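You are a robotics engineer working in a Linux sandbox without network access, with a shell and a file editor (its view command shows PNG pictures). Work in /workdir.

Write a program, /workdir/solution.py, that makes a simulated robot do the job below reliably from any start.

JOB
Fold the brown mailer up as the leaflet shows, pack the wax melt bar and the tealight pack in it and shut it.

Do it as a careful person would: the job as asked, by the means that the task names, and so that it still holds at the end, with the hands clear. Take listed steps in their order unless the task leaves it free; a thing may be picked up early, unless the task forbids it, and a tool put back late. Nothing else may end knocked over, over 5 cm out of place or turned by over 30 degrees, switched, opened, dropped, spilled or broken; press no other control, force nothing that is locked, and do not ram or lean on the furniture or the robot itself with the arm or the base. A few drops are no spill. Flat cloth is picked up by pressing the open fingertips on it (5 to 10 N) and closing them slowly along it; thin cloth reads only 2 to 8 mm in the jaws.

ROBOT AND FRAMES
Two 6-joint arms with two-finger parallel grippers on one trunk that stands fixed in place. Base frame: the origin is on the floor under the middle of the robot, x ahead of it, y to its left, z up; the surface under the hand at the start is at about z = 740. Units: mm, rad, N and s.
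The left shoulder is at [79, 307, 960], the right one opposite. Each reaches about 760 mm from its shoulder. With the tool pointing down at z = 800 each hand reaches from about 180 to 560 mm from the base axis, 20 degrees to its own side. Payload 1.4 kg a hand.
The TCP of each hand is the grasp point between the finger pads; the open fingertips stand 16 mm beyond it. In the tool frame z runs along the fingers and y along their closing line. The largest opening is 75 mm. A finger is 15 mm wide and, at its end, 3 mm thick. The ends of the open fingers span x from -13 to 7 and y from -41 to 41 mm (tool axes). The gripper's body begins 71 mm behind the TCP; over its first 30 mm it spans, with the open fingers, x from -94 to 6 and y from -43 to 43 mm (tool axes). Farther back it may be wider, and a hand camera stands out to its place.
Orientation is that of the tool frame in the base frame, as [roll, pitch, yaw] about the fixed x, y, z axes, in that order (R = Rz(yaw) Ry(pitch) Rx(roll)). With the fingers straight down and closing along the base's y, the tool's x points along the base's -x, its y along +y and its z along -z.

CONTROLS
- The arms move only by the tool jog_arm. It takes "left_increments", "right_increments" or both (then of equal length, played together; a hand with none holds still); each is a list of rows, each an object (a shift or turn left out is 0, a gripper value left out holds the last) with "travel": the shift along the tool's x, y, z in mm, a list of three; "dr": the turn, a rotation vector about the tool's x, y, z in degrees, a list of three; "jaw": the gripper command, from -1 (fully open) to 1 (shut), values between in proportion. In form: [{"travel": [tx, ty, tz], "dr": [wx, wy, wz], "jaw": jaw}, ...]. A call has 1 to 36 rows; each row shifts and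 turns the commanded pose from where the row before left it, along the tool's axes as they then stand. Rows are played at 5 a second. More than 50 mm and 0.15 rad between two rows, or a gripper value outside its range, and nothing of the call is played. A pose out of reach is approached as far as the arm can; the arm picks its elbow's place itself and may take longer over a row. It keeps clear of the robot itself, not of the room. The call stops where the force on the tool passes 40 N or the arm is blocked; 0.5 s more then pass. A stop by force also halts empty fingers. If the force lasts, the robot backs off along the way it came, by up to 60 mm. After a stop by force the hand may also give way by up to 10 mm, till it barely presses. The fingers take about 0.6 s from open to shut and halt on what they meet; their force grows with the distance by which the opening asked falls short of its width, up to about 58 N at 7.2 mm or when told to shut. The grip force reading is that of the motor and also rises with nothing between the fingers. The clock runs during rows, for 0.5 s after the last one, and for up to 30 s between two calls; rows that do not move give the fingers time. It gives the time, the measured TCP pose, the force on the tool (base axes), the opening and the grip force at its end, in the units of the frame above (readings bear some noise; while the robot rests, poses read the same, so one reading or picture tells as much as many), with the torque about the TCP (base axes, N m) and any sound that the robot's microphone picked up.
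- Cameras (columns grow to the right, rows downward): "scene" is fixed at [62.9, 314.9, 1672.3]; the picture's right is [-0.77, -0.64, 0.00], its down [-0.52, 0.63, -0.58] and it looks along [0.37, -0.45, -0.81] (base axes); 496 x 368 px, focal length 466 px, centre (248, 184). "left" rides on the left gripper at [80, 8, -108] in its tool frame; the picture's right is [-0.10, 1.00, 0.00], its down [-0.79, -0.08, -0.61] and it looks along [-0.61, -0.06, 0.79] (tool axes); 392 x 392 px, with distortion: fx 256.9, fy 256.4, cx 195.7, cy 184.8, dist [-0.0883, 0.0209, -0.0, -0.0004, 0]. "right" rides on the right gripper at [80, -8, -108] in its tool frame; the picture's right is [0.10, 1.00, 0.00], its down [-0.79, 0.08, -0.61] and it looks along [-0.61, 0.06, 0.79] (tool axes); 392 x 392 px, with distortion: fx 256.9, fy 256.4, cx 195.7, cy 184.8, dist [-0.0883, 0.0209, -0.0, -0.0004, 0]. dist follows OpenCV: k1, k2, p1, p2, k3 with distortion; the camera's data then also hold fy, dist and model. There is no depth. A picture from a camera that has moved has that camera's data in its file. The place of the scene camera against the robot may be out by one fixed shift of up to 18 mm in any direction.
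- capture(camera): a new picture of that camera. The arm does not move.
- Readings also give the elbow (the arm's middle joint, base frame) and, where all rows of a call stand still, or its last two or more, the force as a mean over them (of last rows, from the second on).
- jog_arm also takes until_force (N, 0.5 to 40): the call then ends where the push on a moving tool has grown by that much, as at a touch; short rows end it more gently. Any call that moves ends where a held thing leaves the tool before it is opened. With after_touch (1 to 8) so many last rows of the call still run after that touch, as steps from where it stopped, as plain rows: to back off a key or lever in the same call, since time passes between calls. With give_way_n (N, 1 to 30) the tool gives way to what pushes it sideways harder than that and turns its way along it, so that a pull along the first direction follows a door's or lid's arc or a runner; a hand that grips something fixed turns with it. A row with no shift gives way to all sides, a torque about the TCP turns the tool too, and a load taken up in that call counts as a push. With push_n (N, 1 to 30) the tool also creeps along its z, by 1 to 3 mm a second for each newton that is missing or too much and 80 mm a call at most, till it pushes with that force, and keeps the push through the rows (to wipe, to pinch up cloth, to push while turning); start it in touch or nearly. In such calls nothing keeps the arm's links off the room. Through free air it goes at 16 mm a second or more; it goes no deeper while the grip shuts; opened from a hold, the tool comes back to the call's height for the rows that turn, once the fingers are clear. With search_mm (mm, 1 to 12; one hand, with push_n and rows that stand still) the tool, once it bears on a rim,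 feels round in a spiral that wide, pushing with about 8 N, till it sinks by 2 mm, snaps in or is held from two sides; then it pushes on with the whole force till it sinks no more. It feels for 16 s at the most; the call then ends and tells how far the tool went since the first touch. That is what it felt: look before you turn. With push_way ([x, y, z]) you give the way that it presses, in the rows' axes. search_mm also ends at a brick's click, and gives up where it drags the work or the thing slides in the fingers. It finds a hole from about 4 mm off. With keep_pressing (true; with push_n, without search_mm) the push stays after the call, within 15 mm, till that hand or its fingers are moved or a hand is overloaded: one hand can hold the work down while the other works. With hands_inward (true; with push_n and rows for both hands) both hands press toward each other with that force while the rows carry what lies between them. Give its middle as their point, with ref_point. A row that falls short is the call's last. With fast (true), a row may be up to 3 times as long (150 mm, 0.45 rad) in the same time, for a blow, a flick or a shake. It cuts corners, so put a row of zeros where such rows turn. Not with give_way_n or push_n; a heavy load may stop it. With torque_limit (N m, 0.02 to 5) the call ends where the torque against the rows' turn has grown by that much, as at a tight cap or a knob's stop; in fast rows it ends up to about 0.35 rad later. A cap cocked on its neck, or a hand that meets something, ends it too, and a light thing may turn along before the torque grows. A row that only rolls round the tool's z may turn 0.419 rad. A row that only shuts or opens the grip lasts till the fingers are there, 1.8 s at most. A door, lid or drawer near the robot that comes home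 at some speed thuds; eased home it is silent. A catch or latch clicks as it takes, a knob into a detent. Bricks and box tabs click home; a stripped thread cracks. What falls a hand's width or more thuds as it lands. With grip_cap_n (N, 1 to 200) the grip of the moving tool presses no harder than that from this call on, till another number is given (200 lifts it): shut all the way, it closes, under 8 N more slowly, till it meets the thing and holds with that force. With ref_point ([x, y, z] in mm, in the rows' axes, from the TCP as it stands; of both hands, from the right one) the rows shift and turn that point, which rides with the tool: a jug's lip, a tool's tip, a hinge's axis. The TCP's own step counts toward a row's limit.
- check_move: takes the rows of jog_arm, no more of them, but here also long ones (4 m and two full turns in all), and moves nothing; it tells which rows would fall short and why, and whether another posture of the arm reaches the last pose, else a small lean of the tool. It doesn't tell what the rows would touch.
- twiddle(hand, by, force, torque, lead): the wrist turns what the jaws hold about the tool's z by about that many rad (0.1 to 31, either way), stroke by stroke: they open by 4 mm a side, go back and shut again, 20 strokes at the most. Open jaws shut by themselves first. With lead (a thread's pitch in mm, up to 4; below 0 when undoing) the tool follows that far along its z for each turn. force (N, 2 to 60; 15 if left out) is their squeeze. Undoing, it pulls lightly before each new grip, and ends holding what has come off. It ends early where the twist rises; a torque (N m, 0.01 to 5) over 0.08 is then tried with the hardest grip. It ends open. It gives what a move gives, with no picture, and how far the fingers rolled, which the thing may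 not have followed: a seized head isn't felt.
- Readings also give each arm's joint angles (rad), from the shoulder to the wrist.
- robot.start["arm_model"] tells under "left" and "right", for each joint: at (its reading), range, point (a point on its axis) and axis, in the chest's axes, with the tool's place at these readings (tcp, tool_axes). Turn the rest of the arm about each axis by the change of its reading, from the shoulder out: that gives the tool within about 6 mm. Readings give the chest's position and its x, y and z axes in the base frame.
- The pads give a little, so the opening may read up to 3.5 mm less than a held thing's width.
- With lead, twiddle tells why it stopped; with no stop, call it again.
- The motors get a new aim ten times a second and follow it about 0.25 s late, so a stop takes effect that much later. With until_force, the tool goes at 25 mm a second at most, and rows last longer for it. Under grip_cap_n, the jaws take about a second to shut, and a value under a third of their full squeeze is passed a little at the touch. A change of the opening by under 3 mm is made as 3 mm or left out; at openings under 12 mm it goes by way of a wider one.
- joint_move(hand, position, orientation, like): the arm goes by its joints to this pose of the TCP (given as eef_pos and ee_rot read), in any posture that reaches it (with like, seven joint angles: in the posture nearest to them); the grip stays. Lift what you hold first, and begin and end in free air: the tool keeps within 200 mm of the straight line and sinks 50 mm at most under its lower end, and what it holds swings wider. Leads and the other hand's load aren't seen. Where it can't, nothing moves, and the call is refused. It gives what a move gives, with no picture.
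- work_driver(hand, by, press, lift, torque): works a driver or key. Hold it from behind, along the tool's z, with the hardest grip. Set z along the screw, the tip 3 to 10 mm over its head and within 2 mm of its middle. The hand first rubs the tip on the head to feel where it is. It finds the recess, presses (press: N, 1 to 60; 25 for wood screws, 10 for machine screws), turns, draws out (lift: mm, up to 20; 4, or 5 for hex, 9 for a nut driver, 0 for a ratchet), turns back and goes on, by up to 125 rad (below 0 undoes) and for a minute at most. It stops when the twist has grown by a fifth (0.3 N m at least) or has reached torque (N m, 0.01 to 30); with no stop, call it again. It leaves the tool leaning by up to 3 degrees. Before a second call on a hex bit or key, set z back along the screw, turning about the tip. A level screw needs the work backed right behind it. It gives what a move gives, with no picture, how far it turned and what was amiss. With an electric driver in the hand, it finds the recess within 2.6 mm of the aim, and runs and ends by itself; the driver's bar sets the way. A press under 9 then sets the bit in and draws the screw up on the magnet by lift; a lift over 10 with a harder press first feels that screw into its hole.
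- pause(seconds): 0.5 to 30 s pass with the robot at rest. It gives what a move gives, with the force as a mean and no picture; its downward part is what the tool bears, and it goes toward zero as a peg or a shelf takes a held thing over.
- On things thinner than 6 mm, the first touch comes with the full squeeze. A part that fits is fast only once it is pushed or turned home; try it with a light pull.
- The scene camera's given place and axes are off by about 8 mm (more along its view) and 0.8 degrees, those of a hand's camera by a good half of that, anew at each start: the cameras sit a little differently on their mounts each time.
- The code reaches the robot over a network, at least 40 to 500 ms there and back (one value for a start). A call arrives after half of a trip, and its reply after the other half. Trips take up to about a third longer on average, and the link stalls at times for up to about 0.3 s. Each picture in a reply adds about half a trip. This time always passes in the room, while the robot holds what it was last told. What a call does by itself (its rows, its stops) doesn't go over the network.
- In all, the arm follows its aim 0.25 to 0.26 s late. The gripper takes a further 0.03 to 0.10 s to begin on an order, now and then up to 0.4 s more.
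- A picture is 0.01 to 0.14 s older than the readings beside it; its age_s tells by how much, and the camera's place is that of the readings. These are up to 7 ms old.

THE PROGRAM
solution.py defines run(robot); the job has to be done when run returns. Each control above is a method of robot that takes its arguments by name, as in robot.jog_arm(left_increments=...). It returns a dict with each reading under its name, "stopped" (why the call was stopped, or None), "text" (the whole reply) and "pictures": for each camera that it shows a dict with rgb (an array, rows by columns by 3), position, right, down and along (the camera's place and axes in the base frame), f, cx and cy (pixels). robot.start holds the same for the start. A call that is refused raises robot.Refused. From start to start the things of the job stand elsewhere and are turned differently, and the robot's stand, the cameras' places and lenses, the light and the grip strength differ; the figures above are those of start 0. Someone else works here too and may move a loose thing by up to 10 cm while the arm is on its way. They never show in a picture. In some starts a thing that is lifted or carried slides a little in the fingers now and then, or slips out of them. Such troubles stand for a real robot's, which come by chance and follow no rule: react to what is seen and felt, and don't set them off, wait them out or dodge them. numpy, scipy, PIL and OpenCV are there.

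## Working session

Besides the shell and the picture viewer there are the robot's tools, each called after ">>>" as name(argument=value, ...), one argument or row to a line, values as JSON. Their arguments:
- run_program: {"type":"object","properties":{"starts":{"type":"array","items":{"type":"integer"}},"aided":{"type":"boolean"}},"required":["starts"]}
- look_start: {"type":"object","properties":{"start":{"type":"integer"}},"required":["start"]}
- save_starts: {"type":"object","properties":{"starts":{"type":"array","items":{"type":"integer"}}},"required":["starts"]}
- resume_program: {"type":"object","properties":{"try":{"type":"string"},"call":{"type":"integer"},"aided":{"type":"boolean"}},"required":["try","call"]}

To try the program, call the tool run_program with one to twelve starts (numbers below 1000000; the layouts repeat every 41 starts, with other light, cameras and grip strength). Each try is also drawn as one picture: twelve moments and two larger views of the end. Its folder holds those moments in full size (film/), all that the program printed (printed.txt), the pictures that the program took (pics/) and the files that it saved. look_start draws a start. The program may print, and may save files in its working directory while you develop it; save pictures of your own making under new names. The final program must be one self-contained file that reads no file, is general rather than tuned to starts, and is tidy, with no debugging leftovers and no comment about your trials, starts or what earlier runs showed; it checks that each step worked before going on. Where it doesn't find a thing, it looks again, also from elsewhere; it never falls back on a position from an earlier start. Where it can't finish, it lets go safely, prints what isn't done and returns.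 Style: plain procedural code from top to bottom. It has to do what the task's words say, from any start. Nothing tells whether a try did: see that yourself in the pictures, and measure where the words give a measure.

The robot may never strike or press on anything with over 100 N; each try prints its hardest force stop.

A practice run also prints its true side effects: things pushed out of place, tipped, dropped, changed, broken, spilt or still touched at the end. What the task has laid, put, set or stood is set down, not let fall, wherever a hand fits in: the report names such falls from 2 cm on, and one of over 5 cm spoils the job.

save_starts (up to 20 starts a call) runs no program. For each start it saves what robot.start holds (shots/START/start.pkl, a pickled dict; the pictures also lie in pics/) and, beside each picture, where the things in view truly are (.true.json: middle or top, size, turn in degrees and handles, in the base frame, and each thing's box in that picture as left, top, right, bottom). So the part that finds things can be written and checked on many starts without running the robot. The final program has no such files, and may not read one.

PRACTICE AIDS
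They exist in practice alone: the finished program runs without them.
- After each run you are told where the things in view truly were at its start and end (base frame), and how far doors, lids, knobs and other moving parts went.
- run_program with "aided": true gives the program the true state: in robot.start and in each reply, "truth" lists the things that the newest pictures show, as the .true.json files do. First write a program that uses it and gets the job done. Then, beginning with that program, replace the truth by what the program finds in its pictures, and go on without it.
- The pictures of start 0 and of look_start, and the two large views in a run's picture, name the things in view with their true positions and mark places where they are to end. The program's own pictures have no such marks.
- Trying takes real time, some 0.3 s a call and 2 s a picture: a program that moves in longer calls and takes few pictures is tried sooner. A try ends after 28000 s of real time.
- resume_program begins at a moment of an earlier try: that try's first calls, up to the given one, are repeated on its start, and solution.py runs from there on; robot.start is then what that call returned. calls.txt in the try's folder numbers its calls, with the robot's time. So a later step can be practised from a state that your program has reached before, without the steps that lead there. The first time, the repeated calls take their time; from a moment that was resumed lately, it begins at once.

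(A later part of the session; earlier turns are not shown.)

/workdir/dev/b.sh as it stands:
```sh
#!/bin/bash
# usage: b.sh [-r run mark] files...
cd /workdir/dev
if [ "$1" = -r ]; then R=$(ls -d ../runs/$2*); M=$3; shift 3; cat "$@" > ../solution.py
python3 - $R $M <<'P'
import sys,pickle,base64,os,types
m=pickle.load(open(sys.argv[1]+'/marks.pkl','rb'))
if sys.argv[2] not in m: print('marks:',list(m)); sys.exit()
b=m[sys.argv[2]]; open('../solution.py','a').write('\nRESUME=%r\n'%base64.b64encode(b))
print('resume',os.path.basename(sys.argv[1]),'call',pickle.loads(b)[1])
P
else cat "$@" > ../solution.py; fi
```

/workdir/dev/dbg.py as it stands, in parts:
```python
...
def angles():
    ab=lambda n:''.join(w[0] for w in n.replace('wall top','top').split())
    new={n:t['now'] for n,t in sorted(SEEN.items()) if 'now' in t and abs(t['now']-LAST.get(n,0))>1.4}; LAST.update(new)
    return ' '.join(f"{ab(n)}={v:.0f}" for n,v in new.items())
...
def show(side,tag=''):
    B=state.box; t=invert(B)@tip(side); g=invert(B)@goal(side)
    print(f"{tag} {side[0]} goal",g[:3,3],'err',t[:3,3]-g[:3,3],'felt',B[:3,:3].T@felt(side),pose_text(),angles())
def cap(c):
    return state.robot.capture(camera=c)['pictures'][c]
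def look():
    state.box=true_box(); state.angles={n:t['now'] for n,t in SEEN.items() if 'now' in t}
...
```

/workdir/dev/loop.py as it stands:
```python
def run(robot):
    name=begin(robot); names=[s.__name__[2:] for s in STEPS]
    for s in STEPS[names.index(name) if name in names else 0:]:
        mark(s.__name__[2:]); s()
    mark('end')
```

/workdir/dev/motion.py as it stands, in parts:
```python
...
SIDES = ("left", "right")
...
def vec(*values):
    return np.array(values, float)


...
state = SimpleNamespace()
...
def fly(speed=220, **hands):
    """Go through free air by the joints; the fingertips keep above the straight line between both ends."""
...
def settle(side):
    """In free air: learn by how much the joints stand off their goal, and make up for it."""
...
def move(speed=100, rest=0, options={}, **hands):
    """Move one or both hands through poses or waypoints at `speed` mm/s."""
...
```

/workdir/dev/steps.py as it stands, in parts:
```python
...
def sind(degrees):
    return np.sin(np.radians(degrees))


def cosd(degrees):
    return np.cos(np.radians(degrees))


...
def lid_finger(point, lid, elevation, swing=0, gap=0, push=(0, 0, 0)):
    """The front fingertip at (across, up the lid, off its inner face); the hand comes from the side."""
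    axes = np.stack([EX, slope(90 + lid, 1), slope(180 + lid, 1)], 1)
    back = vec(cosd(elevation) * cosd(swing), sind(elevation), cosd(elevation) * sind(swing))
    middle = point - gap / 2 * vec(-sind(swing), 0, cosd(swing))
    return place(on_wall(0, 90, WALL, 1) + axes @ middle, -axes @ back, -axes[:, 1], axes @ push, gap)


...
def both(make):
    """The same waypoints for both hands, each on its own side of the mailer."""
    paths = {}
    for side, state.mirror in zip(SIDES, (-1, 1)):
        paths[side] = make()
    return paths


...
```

>>> resume_program(
  try="058_start35",
  call=169,
  aided=true,
)

```text
start 35: the program ran to its end; ended at 513 s after 94 calls; force stops 0; side effects: none; picture: runs/068_start35/film.png
truly, at the start (base frame, mm): brown mailer middle [486.0, 11.0, 741.0], turned -92.0 degrees; wax melt bar middle [470.0, 294.0, 749.0], turned -107.0 degrees; brown mailer inside top [490.0, 10.0, 743.0], turned -92.0 degrees; tealight pack middle [482.0, -339.0, 749.0], turned -95.0 degrees; brown mailer left front ear middle [407.0, 120.0, 741.0], turned to -0.0 degrees (shut 90.0, open 0.0); brown mailer front wall middle [403.0, 13.0, 741.0], turned to 0.0 degrees (shut 90.0, open 0.0); brown mailer left outer wall middle [489.0, 130.0, 741.0], turned to -0.0 degrees (shut 90.0, open 0.0); brown mailer left wall top middle [490.0, 165.0, 741.0], turned to -0.0 degrees (shut 90.0, open 0.0); brown mailer left inner wall middle [491.0, 199.0, 741.0], turned to -0.0 degrees (shut 90.0, open 0.0); brown mailer right front ear middle [401.0, -95.0, 741.0], turned to -0.0 degrees (shut 90.0, open 0.0); brown mailer left back ear middle [570.0, 116.0, 741.0], turned to 0.0 degrees (shut 90.0, open 0.0); brown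 mailer back wall middle [569.0, 8.0, 741.0], turned to -0.0 degrees (shut 90.0, open 0.0); brown mailer right outer wall middle [482.0, -109.0, 741.0], turned to -0.0 degrees (shut 90.0, open 0.0); brown mailer right wall top middle [481.0, -144.0, 741.0], turned to -0.0 degrees (shut 90.0, open 0.0); brown mailer right back ear middle [564.0, -99.0, 741.0], turned to 0.0 degrees (shut 90.0, open 0.0); brown mailer right inner wall middle [480.0, -178.0, 741.0], turned to -0.0 degrees (shut 90.0, open 0.0)
truly, at the end (base frame, mm): brown mailer middle [444.0, -60.0, 741.0], turned -87.0 degrees; brown mailer left lid wing middle [510.0, 44.0, 850.0], turned to -1.4 degrees (shut 90.0, open 0.0); brown mailer right lid wing middle [520.0, -156.0, 851.0], turned to 0.2 degrees (shut 90.0, open 0.0); brown mailer right inner wall middle [448.0, -141.0, 775.0], turned to 99.3 degrees (shut 90.0, open 0.0); brown mailer lid middle [515.0, -56.0, 851.0], turned to -21.7 degrees (shut 90.0, open 0.0); brown mailer tuck flap middle [514.0, -56.0, 916.0], turned to 68.0 degrees (shut 90.0, open 0.0); brown mailer front wall middle [392.0, -63.0, 773.0], turned to 89.3 degrees (shut 90.0, open 0.0); lavender pane middle [653.0, 470.0, 807.0], turned -90.0 degrees
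truly, parts that move: brown mailer left front ear turns from 90 (shut) to 0 (open) degrees: -0 at the start, -0 to 90.1 on the way, 89.4 at the end; brown mailer front wall turns from 90 (shut) to 0 (open) degrees: 0 at the start, 0 to 89.3 on the way, 89.3 at the end; brown mailer left outer wall turns from 90 (shut) to 0 (open) degrees: -0 at the start, -0 to 90.4 on the way, 89.6 at the end; brown mailer left wall top turns from 90 (shut) to 0 (open) degrees: -0 at the start, -0 to 95.3 on the way, 80.2 at the end; brown mailer left inner wall turns from 90 (shut) to 0 (open) degrees: -0 at the start, -0 to 111.3 on the way, 99 at the end; brown mailer right front ear turns from 90 (shut) to 0 (open) degrees: -0 at the start, -0 to 90.1 on the way, 89.5 at the end; brown mailer left back ear turns from 90 (shut) to 0 (open) degrees: 0 at the start, 0 to 90 on the way, 89.5 at the end; brown mailer back wall turns from 90 (shut) to 0 (open) degrees: -0 at the start, -0 to 91.9 on the way, 89.1 at the end
F6 z25 f0 x=81.70 t=70.8 | 2 g9.7 F6 z25 f0 x=81.68 t=71.3 | 1 g8.8 F33 z25 f0 x=81.77 t=71.9 | 0 g8.6 F33 z25 f1 x=81.64 t=72.3 | -1 g8.6 F33 z25 f1 x=81.73 t=72.7 | 
in g10.5 F12 z24 f-1 x=80.92 t=74.1 | 6 g10.9 F15 z22 f-11 x=80.48 t=73.9 | SOUND heard: click
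4.5 g10.1 F7 z21 f-11 x=81.64 t=80.3 | opened g28.3 F0 z21 f1 x=80.42 t=79.8 | 
second [434 -52 742 y-81 t0] fw=88 liw=100 lt=80 rbe=81
lifted [430 -48 754 y-82 t8] 
scooped [430 -52 742 y-82 t0] riw=7 row=12 rt=8
up [431 -52 741 y-81 t0] rbe=90 rfe=90 riw=-0 row=90 rt=-0
over r goal [81. -4. 75.] err [ 4.7  0.7 -1.8] felt [-3.9  3.1 -2.1] [431 -52 742 y-81 t0] riw=13 rt=26
level r goal [66. -4. 54.] err [-0.6  2.5  1. ] felt [-0.1 -0.2 -2.6] [431 -52 741 y-81 t0] rt=78
65 r goal [74.5 -4.  13.5] err [-1.8  3.1  7. ] felt [ 0.2  0.8 -4.4] [431 -52 741 y-81 t0] riw=54 rt=99
shut g8.6 F56 z22 f3 x=81.76 t=69.1 | 
in g10.5 F8 z22 f2 x=80.75 t=69.6 | 6 g10.5 F8 z22 f2 x=80.75 t=69.6 | 4.5 g10.1 F5 z22 f2 x=81.50 t=70.4 | 3 g9.7 F8 z22 f-1 x=81.69 t=71.1 | 2 g9.4 F8 z22 f-1 x=81.65 t=72.3 | 1 g9.4 F7 z22 f-0 x=81.60 t=73.5 | 0 g9.4 F7 z22 f-0 x=81.70 t=73.9 | -1 g9.4 F8 z22 f0 x=81.67 t=74.5 | 
in g10.1 F13 z22 f3 x=81.44 t=75.2 | 6 g10.3 F14 z20 f-8 x=81.53 t=75.7 | 4.5 g9.9 F12 z20 f-8 x=81.71 t=77.3 | 3 g9.4 F10 z19 f-12 x=81.69 t=78.0 | 2 g9.4 F10 z19 f-12 x=81.76 t=79.9 | SOUND heard: click
1 g9.4 F9 z19 f-11 x=81.64 t=80.2 | opened g28.3 F0 z22 f7 x=80.53 t=79.9 | 
free [433 -53 741 y-80 t0] bw=89 riw=99 rt=80
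at item r goal [255.6  -1.4   8. ] err [ 0.5 -0.  -0.4] felt [ 0.6  0.3 -2.8] [433 -53 741 y-80 t0] 
42.0 12.7
over r goal [  0.   2. 100.] err [-0.  -0.6  2.1] felt [-0.1 -0.1 -2.2] [433 -53 741 y-80 t0] 
down r goal [0. 2. 9.] err [-3.6  4.6  7.8] felt [-0.8  1.  -6.5] [433 -53 746 y-80 t5] l=-24 tf=98
wax melt bar [-259.7   76.3    9. ] -26.0 0
tealight pack [-3.8  1.7 12. ] 2.0 0
at item l goal [-259.7   76.3    8. ] err [0.9 1.1 1.4] felt [ 0.7  0.4 -3.3] [433 -53 741 y-80 t0] l=-22 tf=65
41.2 11.9
IK left miss 0 lean 21 [0.63, 1.02, 0.82, 1.32, 1.44, 2.02]
over l goal [ -0.3   2.3 100. ] err [3.6 2.6 3.3] felt [-0.1 -1.2 -0.6] [443 -60 741 y-87 t0] 
IK left miss 0 lean 21 [0.63, 1.09, 0.98, 1.09, 1.44, 2.02]
down l goal [-0.3  2.3 28. ] err [ 3.8 -0.6 12.3] felt [ 2.1  0.1 -4.9] [444 -60 742 y-87 t0] l=-27 tf=81
IK left miss 0 lean 21 [0.63, 1.02, 0.79, 1.36, 1.44, 2.02]
wax melt bar [-4.4 -7.8 31. ] -12.0 0
tealight pack [-3.9  2.2 12. ] 2.0 0
packed [444 -60 741 y-87 t0] l=-22 tf=68
```

```bash
cd /workdir/dev; cat > e28.py <<'P'
STRICT=False
def wing_pinch(lid, degrees, depth=20, gap=0, elevation=20):
    point = vec(77 + depth * cosd(degrees), 46, depth * sind(degrees)) + gap / 2 * vec(-sind(degrees), 0, cosd(degrees))
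    point[1] += (depth - 20) * np.tan(np.radians(elevation))
    return lid_finger(point, lid, elevation, degrees, gap)
def wing_clamp(lid, x, off, gap):
    return lid_finger(vec(x, 44 + (x - 55) * 0.3, off), lid, 22, 0, gap)
def pair(make,l,r):
    state.mirror=-1; a=make(l); state.mirror=1; return dict(left=a,right=make(r))
def s_end():
    cap('scene'); look(); lid=state.lid=state.angles['lid']
    fly(**both(lambda: wing_pinch(lid,8,110,50)))
    move(speed=100,options=dict(grip_cap_n=200),**both(lambda: wing_pinch(lid,8,75,50)))
    for s in SIDES: settle(s); cap(s)
    move(speed=70,**both(lambda: wing_pinch(lid,8,20,50)))
    move(rest=5,**both(lambda: wing_pinch(lid,8))); show('left','pinched'); show('right')
    lid=-15
    move(speed=80,**both(lambda: [wing_pinch(lid,a) for a in (20,35,50,65,75)])); show('left','turned'); show('right')
    move(speed=70,rest=8,**pair(lambda p:[wing_pinch(lid,a) for a in p],(90,105,118),(72,70,68))); cap('scene'); show('left','L'); show('right')
    move(speed=70,rest=8,**pair(lambda p:[wing_pinch(lid,a) for a in p],(95,80,70,70,68),(68,80,92,105,118))); cap('scene'); show('left','R'); show('right')
    move(speed=90,**both(lambda: [wing_pinch(lid,68),wing_pinch(lid,66,gap=26),wing_pinch(lid,66,gap=26),wing_pinch(lid,64,80,gap=26)])); cap('left');cap('right'); show('left','off'); show('right')
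def s_clamp():
    look(); lid=state.angles['lid']
    move(speed=120,**both(lambda: [wing_pinch(lid,30,85,gap=40),wing_clamp(lid,135,36,56)]))
    for s in SIDES: settle(s); cap(s)
    move(speed=50,**both(lambda: [wing_clamp(lid,100,36,56),wing_clamp(lid,78,39,56),wing_clamp(lid,55,34,52)])); cap('left');cap('right'); show('left','in'); show('right')
    move(speed=30,rest=12,options=dict(grip_cap_n=25),**both(lambda: [wing_clamp(lid,52,2,0)])); cap('left');cap('right'); show('left','clamped %.1f'%state.reply['left_opening']); show('right')
    move(speed=70,options=dict(grip_cap_n=200),**both(lambda: [wing_clamp(lid,55,32,56),wing_clamp(lid,60,34,56),wing_clamp(lid,125,34,56)])); cap('left');cap('right'); show('left','out'); show('right')
STEPS=[s_end,s_clamp]
P
./b.sh -r 068 end motion.py dbg.py steps.py main.py e28.py loop.py
```

```text
resume 068_start35 call 263
```

```bash
cd /workdir/dev; ls -la; wc -l motion.py steps.py main.py e26.py e28.py dbg.py loop.py; cat b.sh
```

```text
total 248
drwxr-xr-x 2 agent agent  4096 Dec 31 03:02 .
drwxr-xr-x 8 agent agent  4096 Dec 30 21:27 ..
-rwxr-xr-x 1 agent agent   518 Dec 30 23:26 b.sh
-rw-r--r-- 1 agent agent  2516 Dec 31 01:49 dbg.py
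-rw-r--r-- 1 agent agent   837 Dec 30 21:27 e1.py
-rw-r--r-- 1 agent agent  1604 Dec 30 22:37 e10.py
-rw-r--r-- 1 agent agent  1475 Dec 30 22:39 e11.py
-rw-r--r-- 1 agent agent  1993 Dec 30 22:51 e12.py
-rw-r--r-- 1 agent agent  2337 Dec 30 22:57 e13.py
-rw-r--r-- 1 agent agent    81 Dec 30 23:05 e14.py
-rw-r--r-- 1 agent agent  1686 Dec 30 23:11 e15.py
-rw-r--r-- 1 agent agent  2271 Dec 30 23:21 e16.py
-rw-r--r-- 1 agent agent  2447 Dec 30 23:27 e17.py
-rw-r--r-- 1 agent agent   826 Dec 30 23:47 e18.py
-rw-r--r-- 1 agent agent  1206 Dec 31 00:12 e19.py
-rw-r--r-- 1 agent agent  1055 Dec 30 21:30 e2.py
-rw-r--r-- 1 agent agent  1394 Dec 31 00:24 e20.py
-rw-r--r-- 1 agent agent  1049 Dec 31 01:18 e21.py
-rw-r--r-- 1 agent agent  1168 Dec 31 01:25 e22.py
-rw-r--r-- 1 agent agent   651 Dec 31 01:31 e23.py
-rw-r--r-- 1 agent agent  1557 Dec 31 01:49 e24.py
-rw-r--r-- 1 agent agent  1057 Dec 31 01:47 e25.py
-rw-r--r-- 1 agent agent  2542 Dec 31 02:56 e26.py
-rw-r--r-- 1 agent agent   924 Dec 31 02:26 e27.py
-rw-r--r-- 1 agent agent  2328 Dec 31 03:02 e28.py
-rw-r--r-- 1 agent agent  1099 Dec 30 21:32 e3.py
-rw-r--r-- 1 agent agent   947 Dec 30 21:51 e4.py
-rw-r--r-- 1 agent agent  1458 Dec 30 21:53 e5.py
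-rw-r--r-- 1 agent agent  1498 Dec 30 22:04 e6.py
-rw-r--r-- 1 agent agent  1549 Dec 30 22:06 e7.py
-rw-r--r-- 1 agent agent  2336 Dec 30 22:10 e8.py
-rw-r--r-- 1 agent agent  1438 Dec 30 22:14 e9.py
-rw-r--r-- 1 agent agent    58 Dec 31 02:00 from.py
-rw-r--r-- 1 agent agent  1632 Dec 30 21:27 kin.py
-rwxr-xr-x 1 agent agent   210 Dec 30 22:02 last.sh
-rw-r--r-- 1 agent agent  1636 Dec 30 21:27 lib0.py
-rw-r--r-- 1 agent agent   191 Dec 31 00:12 loop.py
-rw-r--r-- 1 agent agent  4969 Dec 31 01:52 main.py
-rw-r--r-- 1 agent agent   824 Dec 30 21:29 mont.py
-rw-r--r-- 1 agent agent 12501 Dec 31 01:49 motion.py
-rw-r--r-- 1 agent agent   670 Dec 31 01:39 off.py
-rw-r--r-- 1 agent agent  1211 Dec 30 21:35 plot.py
-rw-r--r-- 1 agent agent 18104 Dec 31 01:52 steps.py
-rw-r--r-- 1 agent agent  7107 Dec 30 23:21 steps_old.py
-rw-r--r-- 1 agent agent   707 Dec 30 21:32 t1.py
-rw-r--r-- 1 agent agent   939 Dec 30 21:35 t2.py
-rw-r--r-- 1 agent agent  1090 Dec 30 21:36 t3.py
-rw-r--r-- 1 agent agent   862 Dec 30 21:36 t4.py
-rw-r--r-- 1 agent agent   643 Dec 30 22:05 t5.py
-rw-r--r-- 1 agent agent   390 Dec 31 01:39 t6.py
-rw-r--r-- 1 agent agent  1035 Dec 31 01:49 t7.py
-rw-r--r-- 1 agent agent    58 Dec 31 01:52 upto.py
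-rw-r--r-- 1 agent agent  1052 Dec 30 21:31 vis0.py
  297 motion.py
  374 steps.py
   89 main.py
   42 e26.py
   29 e28.py
   50 dbg.py
    5 loop.py
  886 total
#!/bin/bash
# usage: b.sh [-r run mark] files...
cd /workdir/dev
if [ "$1" = -r ]; then R=$(ls -d ../runs/$2*); M=$3; shift 3; cat "$@" > ../solution.py
python3 - $R $M <<'P'
import sys,pickle,base64,os,types
m=pickle.load(open(sys.argv[1]+'/marks.pkl','rb'))
if sys.argv[2] not in m: print('marks:',list(m)); sys.exit()
b=m[sys.argv[2]]; open('../solution.py','a').write('\nRESUME=%r\n'%base64.b64encode(b))
print('resume',os.path.basename(sys.argv[1]),'call',pickle.loads(b)[1])
P
else cat "$@" > ../solution.py; fi
```

```bash
cd /workdir/dev; cat motion.py
```

```text
import numpy as np
import cv2
from types import SimpleNamespace
from scipy.spatial.transform import Rotation

# ---------------------------------------------------------------- geometry

SIDES = ("left", "right")
TABLE_Z = 740.0
EX, EY, EZ = np.eye(3)


def vec(*values):
    return np.array(values, float)


def unit(v):
    v = np.asarray(v, float)
    return v / np.linalg.norm(v)


def turn(rotvec):
    return cv2.Rodrigues(np.asarray(rotvec, float))[0]


def rotvec_of(matrix):
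    return Rotation.from_matrix(matrix).as_rotvec()


def about(axis, degrees):
    return turn(unit(axis) * np.radians(degrees))


def frame(rotation=np.eye(3), origin=(0, 0, 0)):
    result = np.eye(4)
    result[:3, :3], result[:3, 3] = rotation, origin
    return result


def apply(transform, points):
    return np.asarray(points, float) @ transform[:3, :3].T + transform[:3, 3]


def invert(transform):
    return frame(transform[:3, :3].T, -transform[:3, :3].T @ transform[:3, 3])


def blend(a, b, share):
    rotation = a[:3, :3] @ turn(share * rotvec_of(a[:3, :3].T @ b[:3, :3]))
    return frame(rotation, a[:3, 3] + share * (b[:3, 3] - a[:3, 3]))


def tool(point, along, edge):
    """Fingertip pose: fingers pointing `along`, their straight edge facing `edge`."""
    z = unit(along)
    x = unit(edge - z * (z @ edge))
    return frame(np.stack([x, np.cross(z, x), z], 1), point)


# ---------------------------------------------------------------- arms

JOINTS = [0, 1, 3, 4, 5, 6]
TIP = frame(origin=(0, 0, 16))
STIFFNESS = vec(80, 80, 80, 10, 10, 10)
LAG = np.radians([0.32, 0.96, 0.87, 1.1, 0.92, 1.1])
SAG = np.radians([0.0, 0.5, 0.5, 11.0, 16.0, 10.0])
ROW_MM, ROW_RAD = 46.0, 0.14

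state = SimpleNamespace()


class Trouble(Exception):
    """A step did not work and cannot be repeated."""


def set_up(robot):
    state.robot, state.reply, state.arms = robot, robot.start, {}
    chest = vec(*robot.start["chest position"])
    for side in SIDES:
        model = robot.start["arm_model"][side]
        home = frame(Rotation.from_matrix(np.array(model["tool_axes"]).T).as_matrix(), model["tcp"] + chest)
        arm = SimpleNamespace(
            at=np.array(model["at"])[JOINTS], limits=np.array(model["range"])[JOINTS],
            points=np.array(model["point"])[JOINTS] + chest,
            axes=np.array([unit(model["axis"][j]) for j in JOINTS]), home=home @ TIP,
            jaw=-1.0, error=np.eye(4), lean=np.zeros(6), trim=np.zeros(6), force=np.zeros(3), adrift=False)
        state.arms[side] = arm
        arm.aim = read_tip(side)
        arm.goal = read_joints(side)


def forward(side, q):
    """Fingertip pose, Jacobian and joint places at the joint angles q."""
    arm = state.arms[side]
    rotation, shift = np.eye(3), np.zeros(3)
    points, axes = np.empty((6, 3)), np.empty((6, 3))
    for j in range(6):
        points[j], axes[j] = rotation @ arm.points[j] + shift, rotation @ arm.axes[j]
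        rotation = rotation @ turn(arm.axes[j] * (q[j] - arm.at[j]))
        shift = points[j] - rotation @ arm.points[j]
    pose = frame(rotation, shift) @ arm.home
    return pose, np.vstack([np.cross(axes, pose[:3, 3] - points).T, axes.T]), points


def inverse(side, pose, q, margin=0.035):
    """Joint angles for a fingertip pose; where it is out of reach the lean gives way, not the place."""
    low, high = state.arms[side].limits.T + [[margin], [-margin]]
    low = np.maximum(low, [-9, -9, 0.42, -9, -9, -9])
    weight = vec(1, 1, 1, 25, 25, 25)
    q = np.clip(q, low, high)
    for _ in range(60):
        now, jacobian, _ = forward(side, q)
        miss = np.r_[pose[:3, 3] - now[:3, 3], cv2.Rodrigues(pose[:3, :3] @ now[:3, :3].T)[0].ravel()]
        jacobian = jacobian * weight[:, None]
        for _ in range(3):
            step = np.linalg.solve(jacobian.T @ jacobian + 2.0 * np.eye(6), jacobian.T @ (miss * weight))
            stuck = ((q <= low) & (step < 0)) | ((q >= high) & (step > 0))
            if not stuck.any():
                break
            jacobian[:, stuck] = 0
        q = np.clip(q + step * min(1.0, 0.3 / (np.abs(step).max() + 1e-9)), low, high)
        if np.abs(step).max() < 1e-4:
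            break
    return q, np.linalg.norm(miss[:3]), np.degrees(np.linalg.norm(miss[3:]))


def read_tip(side):
    rotation = Rotation.from_euler("xyz", state.reply[side + "_ee_rot"]).as_matrix()
    return frame(rotation, state.reply[side + "_eef_pos"]) @ TIP


def read_joints(side):
    return inverse(side, read_tip(side), np.array(state.reply[side + "_joint angles"])[JOINTS], -0.05)[0]


def tip(side):
    """Where the fingertips are, with the measured error of this arm taken out."""
    return state.arms[side].error @ read_tip(side)


def goal(side):
    return state.arms[side].error @ forward(side, state.arms[side].goal)[0]


def jaw_for(opening):
    return float(np.clip(1 - opening / 37.5, -1, 1))


def way(pose, force=(0, 0, 0), opening=None):
    return SimpleNamespace(pose=pose, force=np.asarray(force, float), opening=opening)


def sag(side, q):
    """By how much each joint must be led to bear the part of the hand's weight that the motors miss."""
    pose, jacobian, points = forward(side, q)
    return SAG * np.cross(jacobian[3:].T, apply(pose, (-30, 0, -130)) - points)[:, 2] / 1000


def order_for(side, q, force=np.zeros(3)):
    """The aim that brings the joints to q: each is led by its friction and by the wanted force."""
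    arm = state.arms[side]
    arm.lean = np.clip(arm.lean + (q - arm.goal) / np.radians(0.12), -1, 1)
    arm.goal, arm.force = q, force
    torque = forward(side, q)[1][:3].T @ force / 1000
    order = q + LAG * arm.lean + sag(side, q) + arm.trim + torque / STIFFNESS
    return forward(side, np.clip(order, *(arm.limits.T + [[0.005], [-0.005]])))[0]


def plan_rows(side, ways, counts):
    """Rows that lead along straight lines through the waypoints."""
    arm = state.arms[side]
    rows, start, force = [], goal(side), arm.force
    undo = invert(arm.error)
    for point, count in zip(ways, counts):
        for k in range(1, count + 1):
            q, miss, lean = inverse(side, undo @ blend(start, point.pose, k / count), arm.goal)
            rows.append((order_for(side, q, force + (point.force - force) * k / count), point.opening))
        if miss > 2 or lean > 6 or q[4] < 0.25: print('IK', side, 'miss %.0f lean %.0f' % (miss, lean), np.round(q, 2).tolist())
        start, force = point.pose, point.force
    return rows


def posture(side, pose):
    """Joint angles for a pose, found from the middle of the joints' ranges."""
    pose = invert(state.arms[side].error) @ pose
    offset = pose[:3, 3] - state.arms[side].points[0]
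    swing = np.arctan2(offset[1], offset[0]) * state.arms[side].axes[0, 2]
    found = [inverse(side, pose, vec(swing, 0.4, 1.7, 0.6, 1.3, roll)) for roll in (0, -1.4, 1.4)]
    return min(found, key=lambda result: round(result[1] + result[2]))


def fly(speed=220, **hands):
    """Go through free air by the joints; the fingertips keep above the straight line between both ends."""
    ends = {side: way(point) if isinstance(point, np.ndarray) else point for side, point in hands.items()}
    joints = {side: (state.arms[side].goal, posture(side, end.pose)[0]) for side, end in ends.items()}
    spans = [max(np.linalg.norm((ends[side].pose - goal(side))[:3, 3]), 170 * np.abs(b - a).max()) for side, (a, b) in joints.items()]
    shares = np.linspace(0, 1, 2 + int(max(spans) / (speed / 5)))[1:]
    rows = {side: [] for side in ends}
    for side, (a, b) in joints.items():
        state.arms[side].trim = np.zeros(6)
        first, last = forward(side, a)[0][:3, 3], forward(side, b)[0][:3, 3]
        for share in shares:
            q = a + share * (b - a)
            pose = frame(forward(side, q)[0][:3, :3], first + share * (last - first))
            rows[side].append((order_for(side, inverse(side, pose, q)[0]), ends[side].opening))
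    done = play(rows)
    for side in ends:
        if state.arms[side].adrift:
            anchor(side)
    return done


def anchor(side):
    """In free air: state the aim outright, since after a stop it is known only roughly."""
    arm = state.arms[side]
    pose = arm.aim @ invert(TIP)
    state.reply = state.robot.joint_move(hand=side, position=pose[:3, 3].tolist(), like=state.reply[side + "_joint angles"],
                                         orientation=Rotation.from_matrix(pose[:3, :3]).as_euler("xyz").tolist())
    arm.adrift = False


def settle(side):
    """In free air: learn by how much the joints stand off their goal, and make up for it."""
    arm = state.arms[side]
    off = arm.goal - read_joints(side)
    miss = np.linalg.norm((goal(side) - tip(side))[:3, 3])
    if VERBOSE: print('settle', side, 'miss %.1f' % miss, 'off', np.degrees(off), 'trim', np.degrees(arm.trim), 'q', np.round(arm.goal, 2).tolist())
    arm.trim = arm.trim + np.sign(off) * np.maximum(np.abs(off) - 0.4 * LAG, 0)


def play(rows, **options):
    """Send absolute fingertip aims, row by row, as increments; long rows are split."""
    increments = {side: [] for side in rows}
    for k in range(len(next(iter(rows.values())))):
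        steps = {side: invert(state.arms[side].aim @ invert(TIP)) @ rows[side][k][0] @ invert(TIP) for side in rows}
        parts = max(int(np.ceil(max(np.linalg.norm(step[:3, 3]) / ROW_MM,
                                    np.linalg.norm(rotvec_of(step[:3, :3])) / ROW_RAD, 1e-9))) for step in steps.values())
        for side, step in steps.items():
            arm = state.arms[side]
            arm.aim, opening = rows[side][k]
            if opening is not None:
                arm.jaw = jaw_for(opening)
            for part in range(parts):
                piece = invert(blend(np.eye(4), step, part / parts)) @ blend(np.eye(4), step, (part + 1) / parts)
                increments[side].append({"travel": piece[:3, 3].tolist(), "jaw": arm.jaw,
                                         "dr": np.degrees(rotvec_of(piece[:3, :3])).tolist()})
    total = len(next(iter(increments.values())))
    for first in range(0, total, 36):
        state.reply = state.robot.jog_arm(**{side + "_increments": part[first:first + 36]
                                             for side, part in increments.items()}, **options)
        fault = state.reply["stopped"] or next((line for line in state.reply["text"].splitlines() if "short" in line), None)
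        if fault:
            print("STOP", fault)
            if STRICT: raise Trouble(fault)
            for side in SIDES:
                arm = state.arms[side]
                arm.aim, arm.goal, arm.force, arm.trim = read_tip(side), read_joints(side), np.zeros(3), np.zeros(6)
                arm.adrift = True
            return False
    return True


def move(speed=100, rest=0, options={}, **hands):
    """Move one or both hands through poses or waypoints at `speed` mm/s."""
    paths = {}
    for side, path in hands.items():
        path = path if isinstance(path, list) else [path]
        paths[side] = [way(point) if isinstance(point, np.ndarray) else point for point in path]
    length = max(len(path) for path in paths.values())
    counts = np.ones(length, int)
    for side, path in paths.items():
        path += [path[-1]] * (length - len(path))
        poses = [goal(side)] + [point.pose for point in path]
        for k, (a, b) in enumerate(zip(poses, poses[1:])):
            span = max(np.linalg.norm(b[:3, 3] - a[:3, 3]), 200 * np.linalg.norm(rotvec_of(a[:3, :3].T @ b[:3, :3])))
            counts[k] = max(counts[k], int(np.ceil(span / (speed / 5) - 0.2)))
    rows = {side: plan_rows(side, path, counts) for side, path in paths.items()}
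    return play({side: part + [part[-1]] * rest for side, part in rows.items()}, **options)


def felt(side):
    """Force of the fingertips on the work, from the give of the joints."""
    arm = state.arms[side]
    q = read_joints(side)
    order = inverse(side, arm.aim, q, -0.05)[0]
    torque = STIFFNESS * (order - q - sag(side, q) - arm.trim)
    doubt = STIFFNESS * LAG
    jacobian = forward(side, q)[1][:3].T / 1000
    return np.linalg.lstsq(jacobian / doubt[:, None], torque / doubt, rcond=None)[0]


def touch(side, pose, depth=5.0, height=12.0):
    """Set the fingertips down near `pose` and stay where they landed."""
    move(speed=120, **{side: frame(origin=(0, 0, height)) @ pose})
    move(speed=35, rest=1, **{side: frame(origin=(0, 0, -depth)) @ pose})
    state.arms[side].goal = read_joints(side)
    return tip(side)
```

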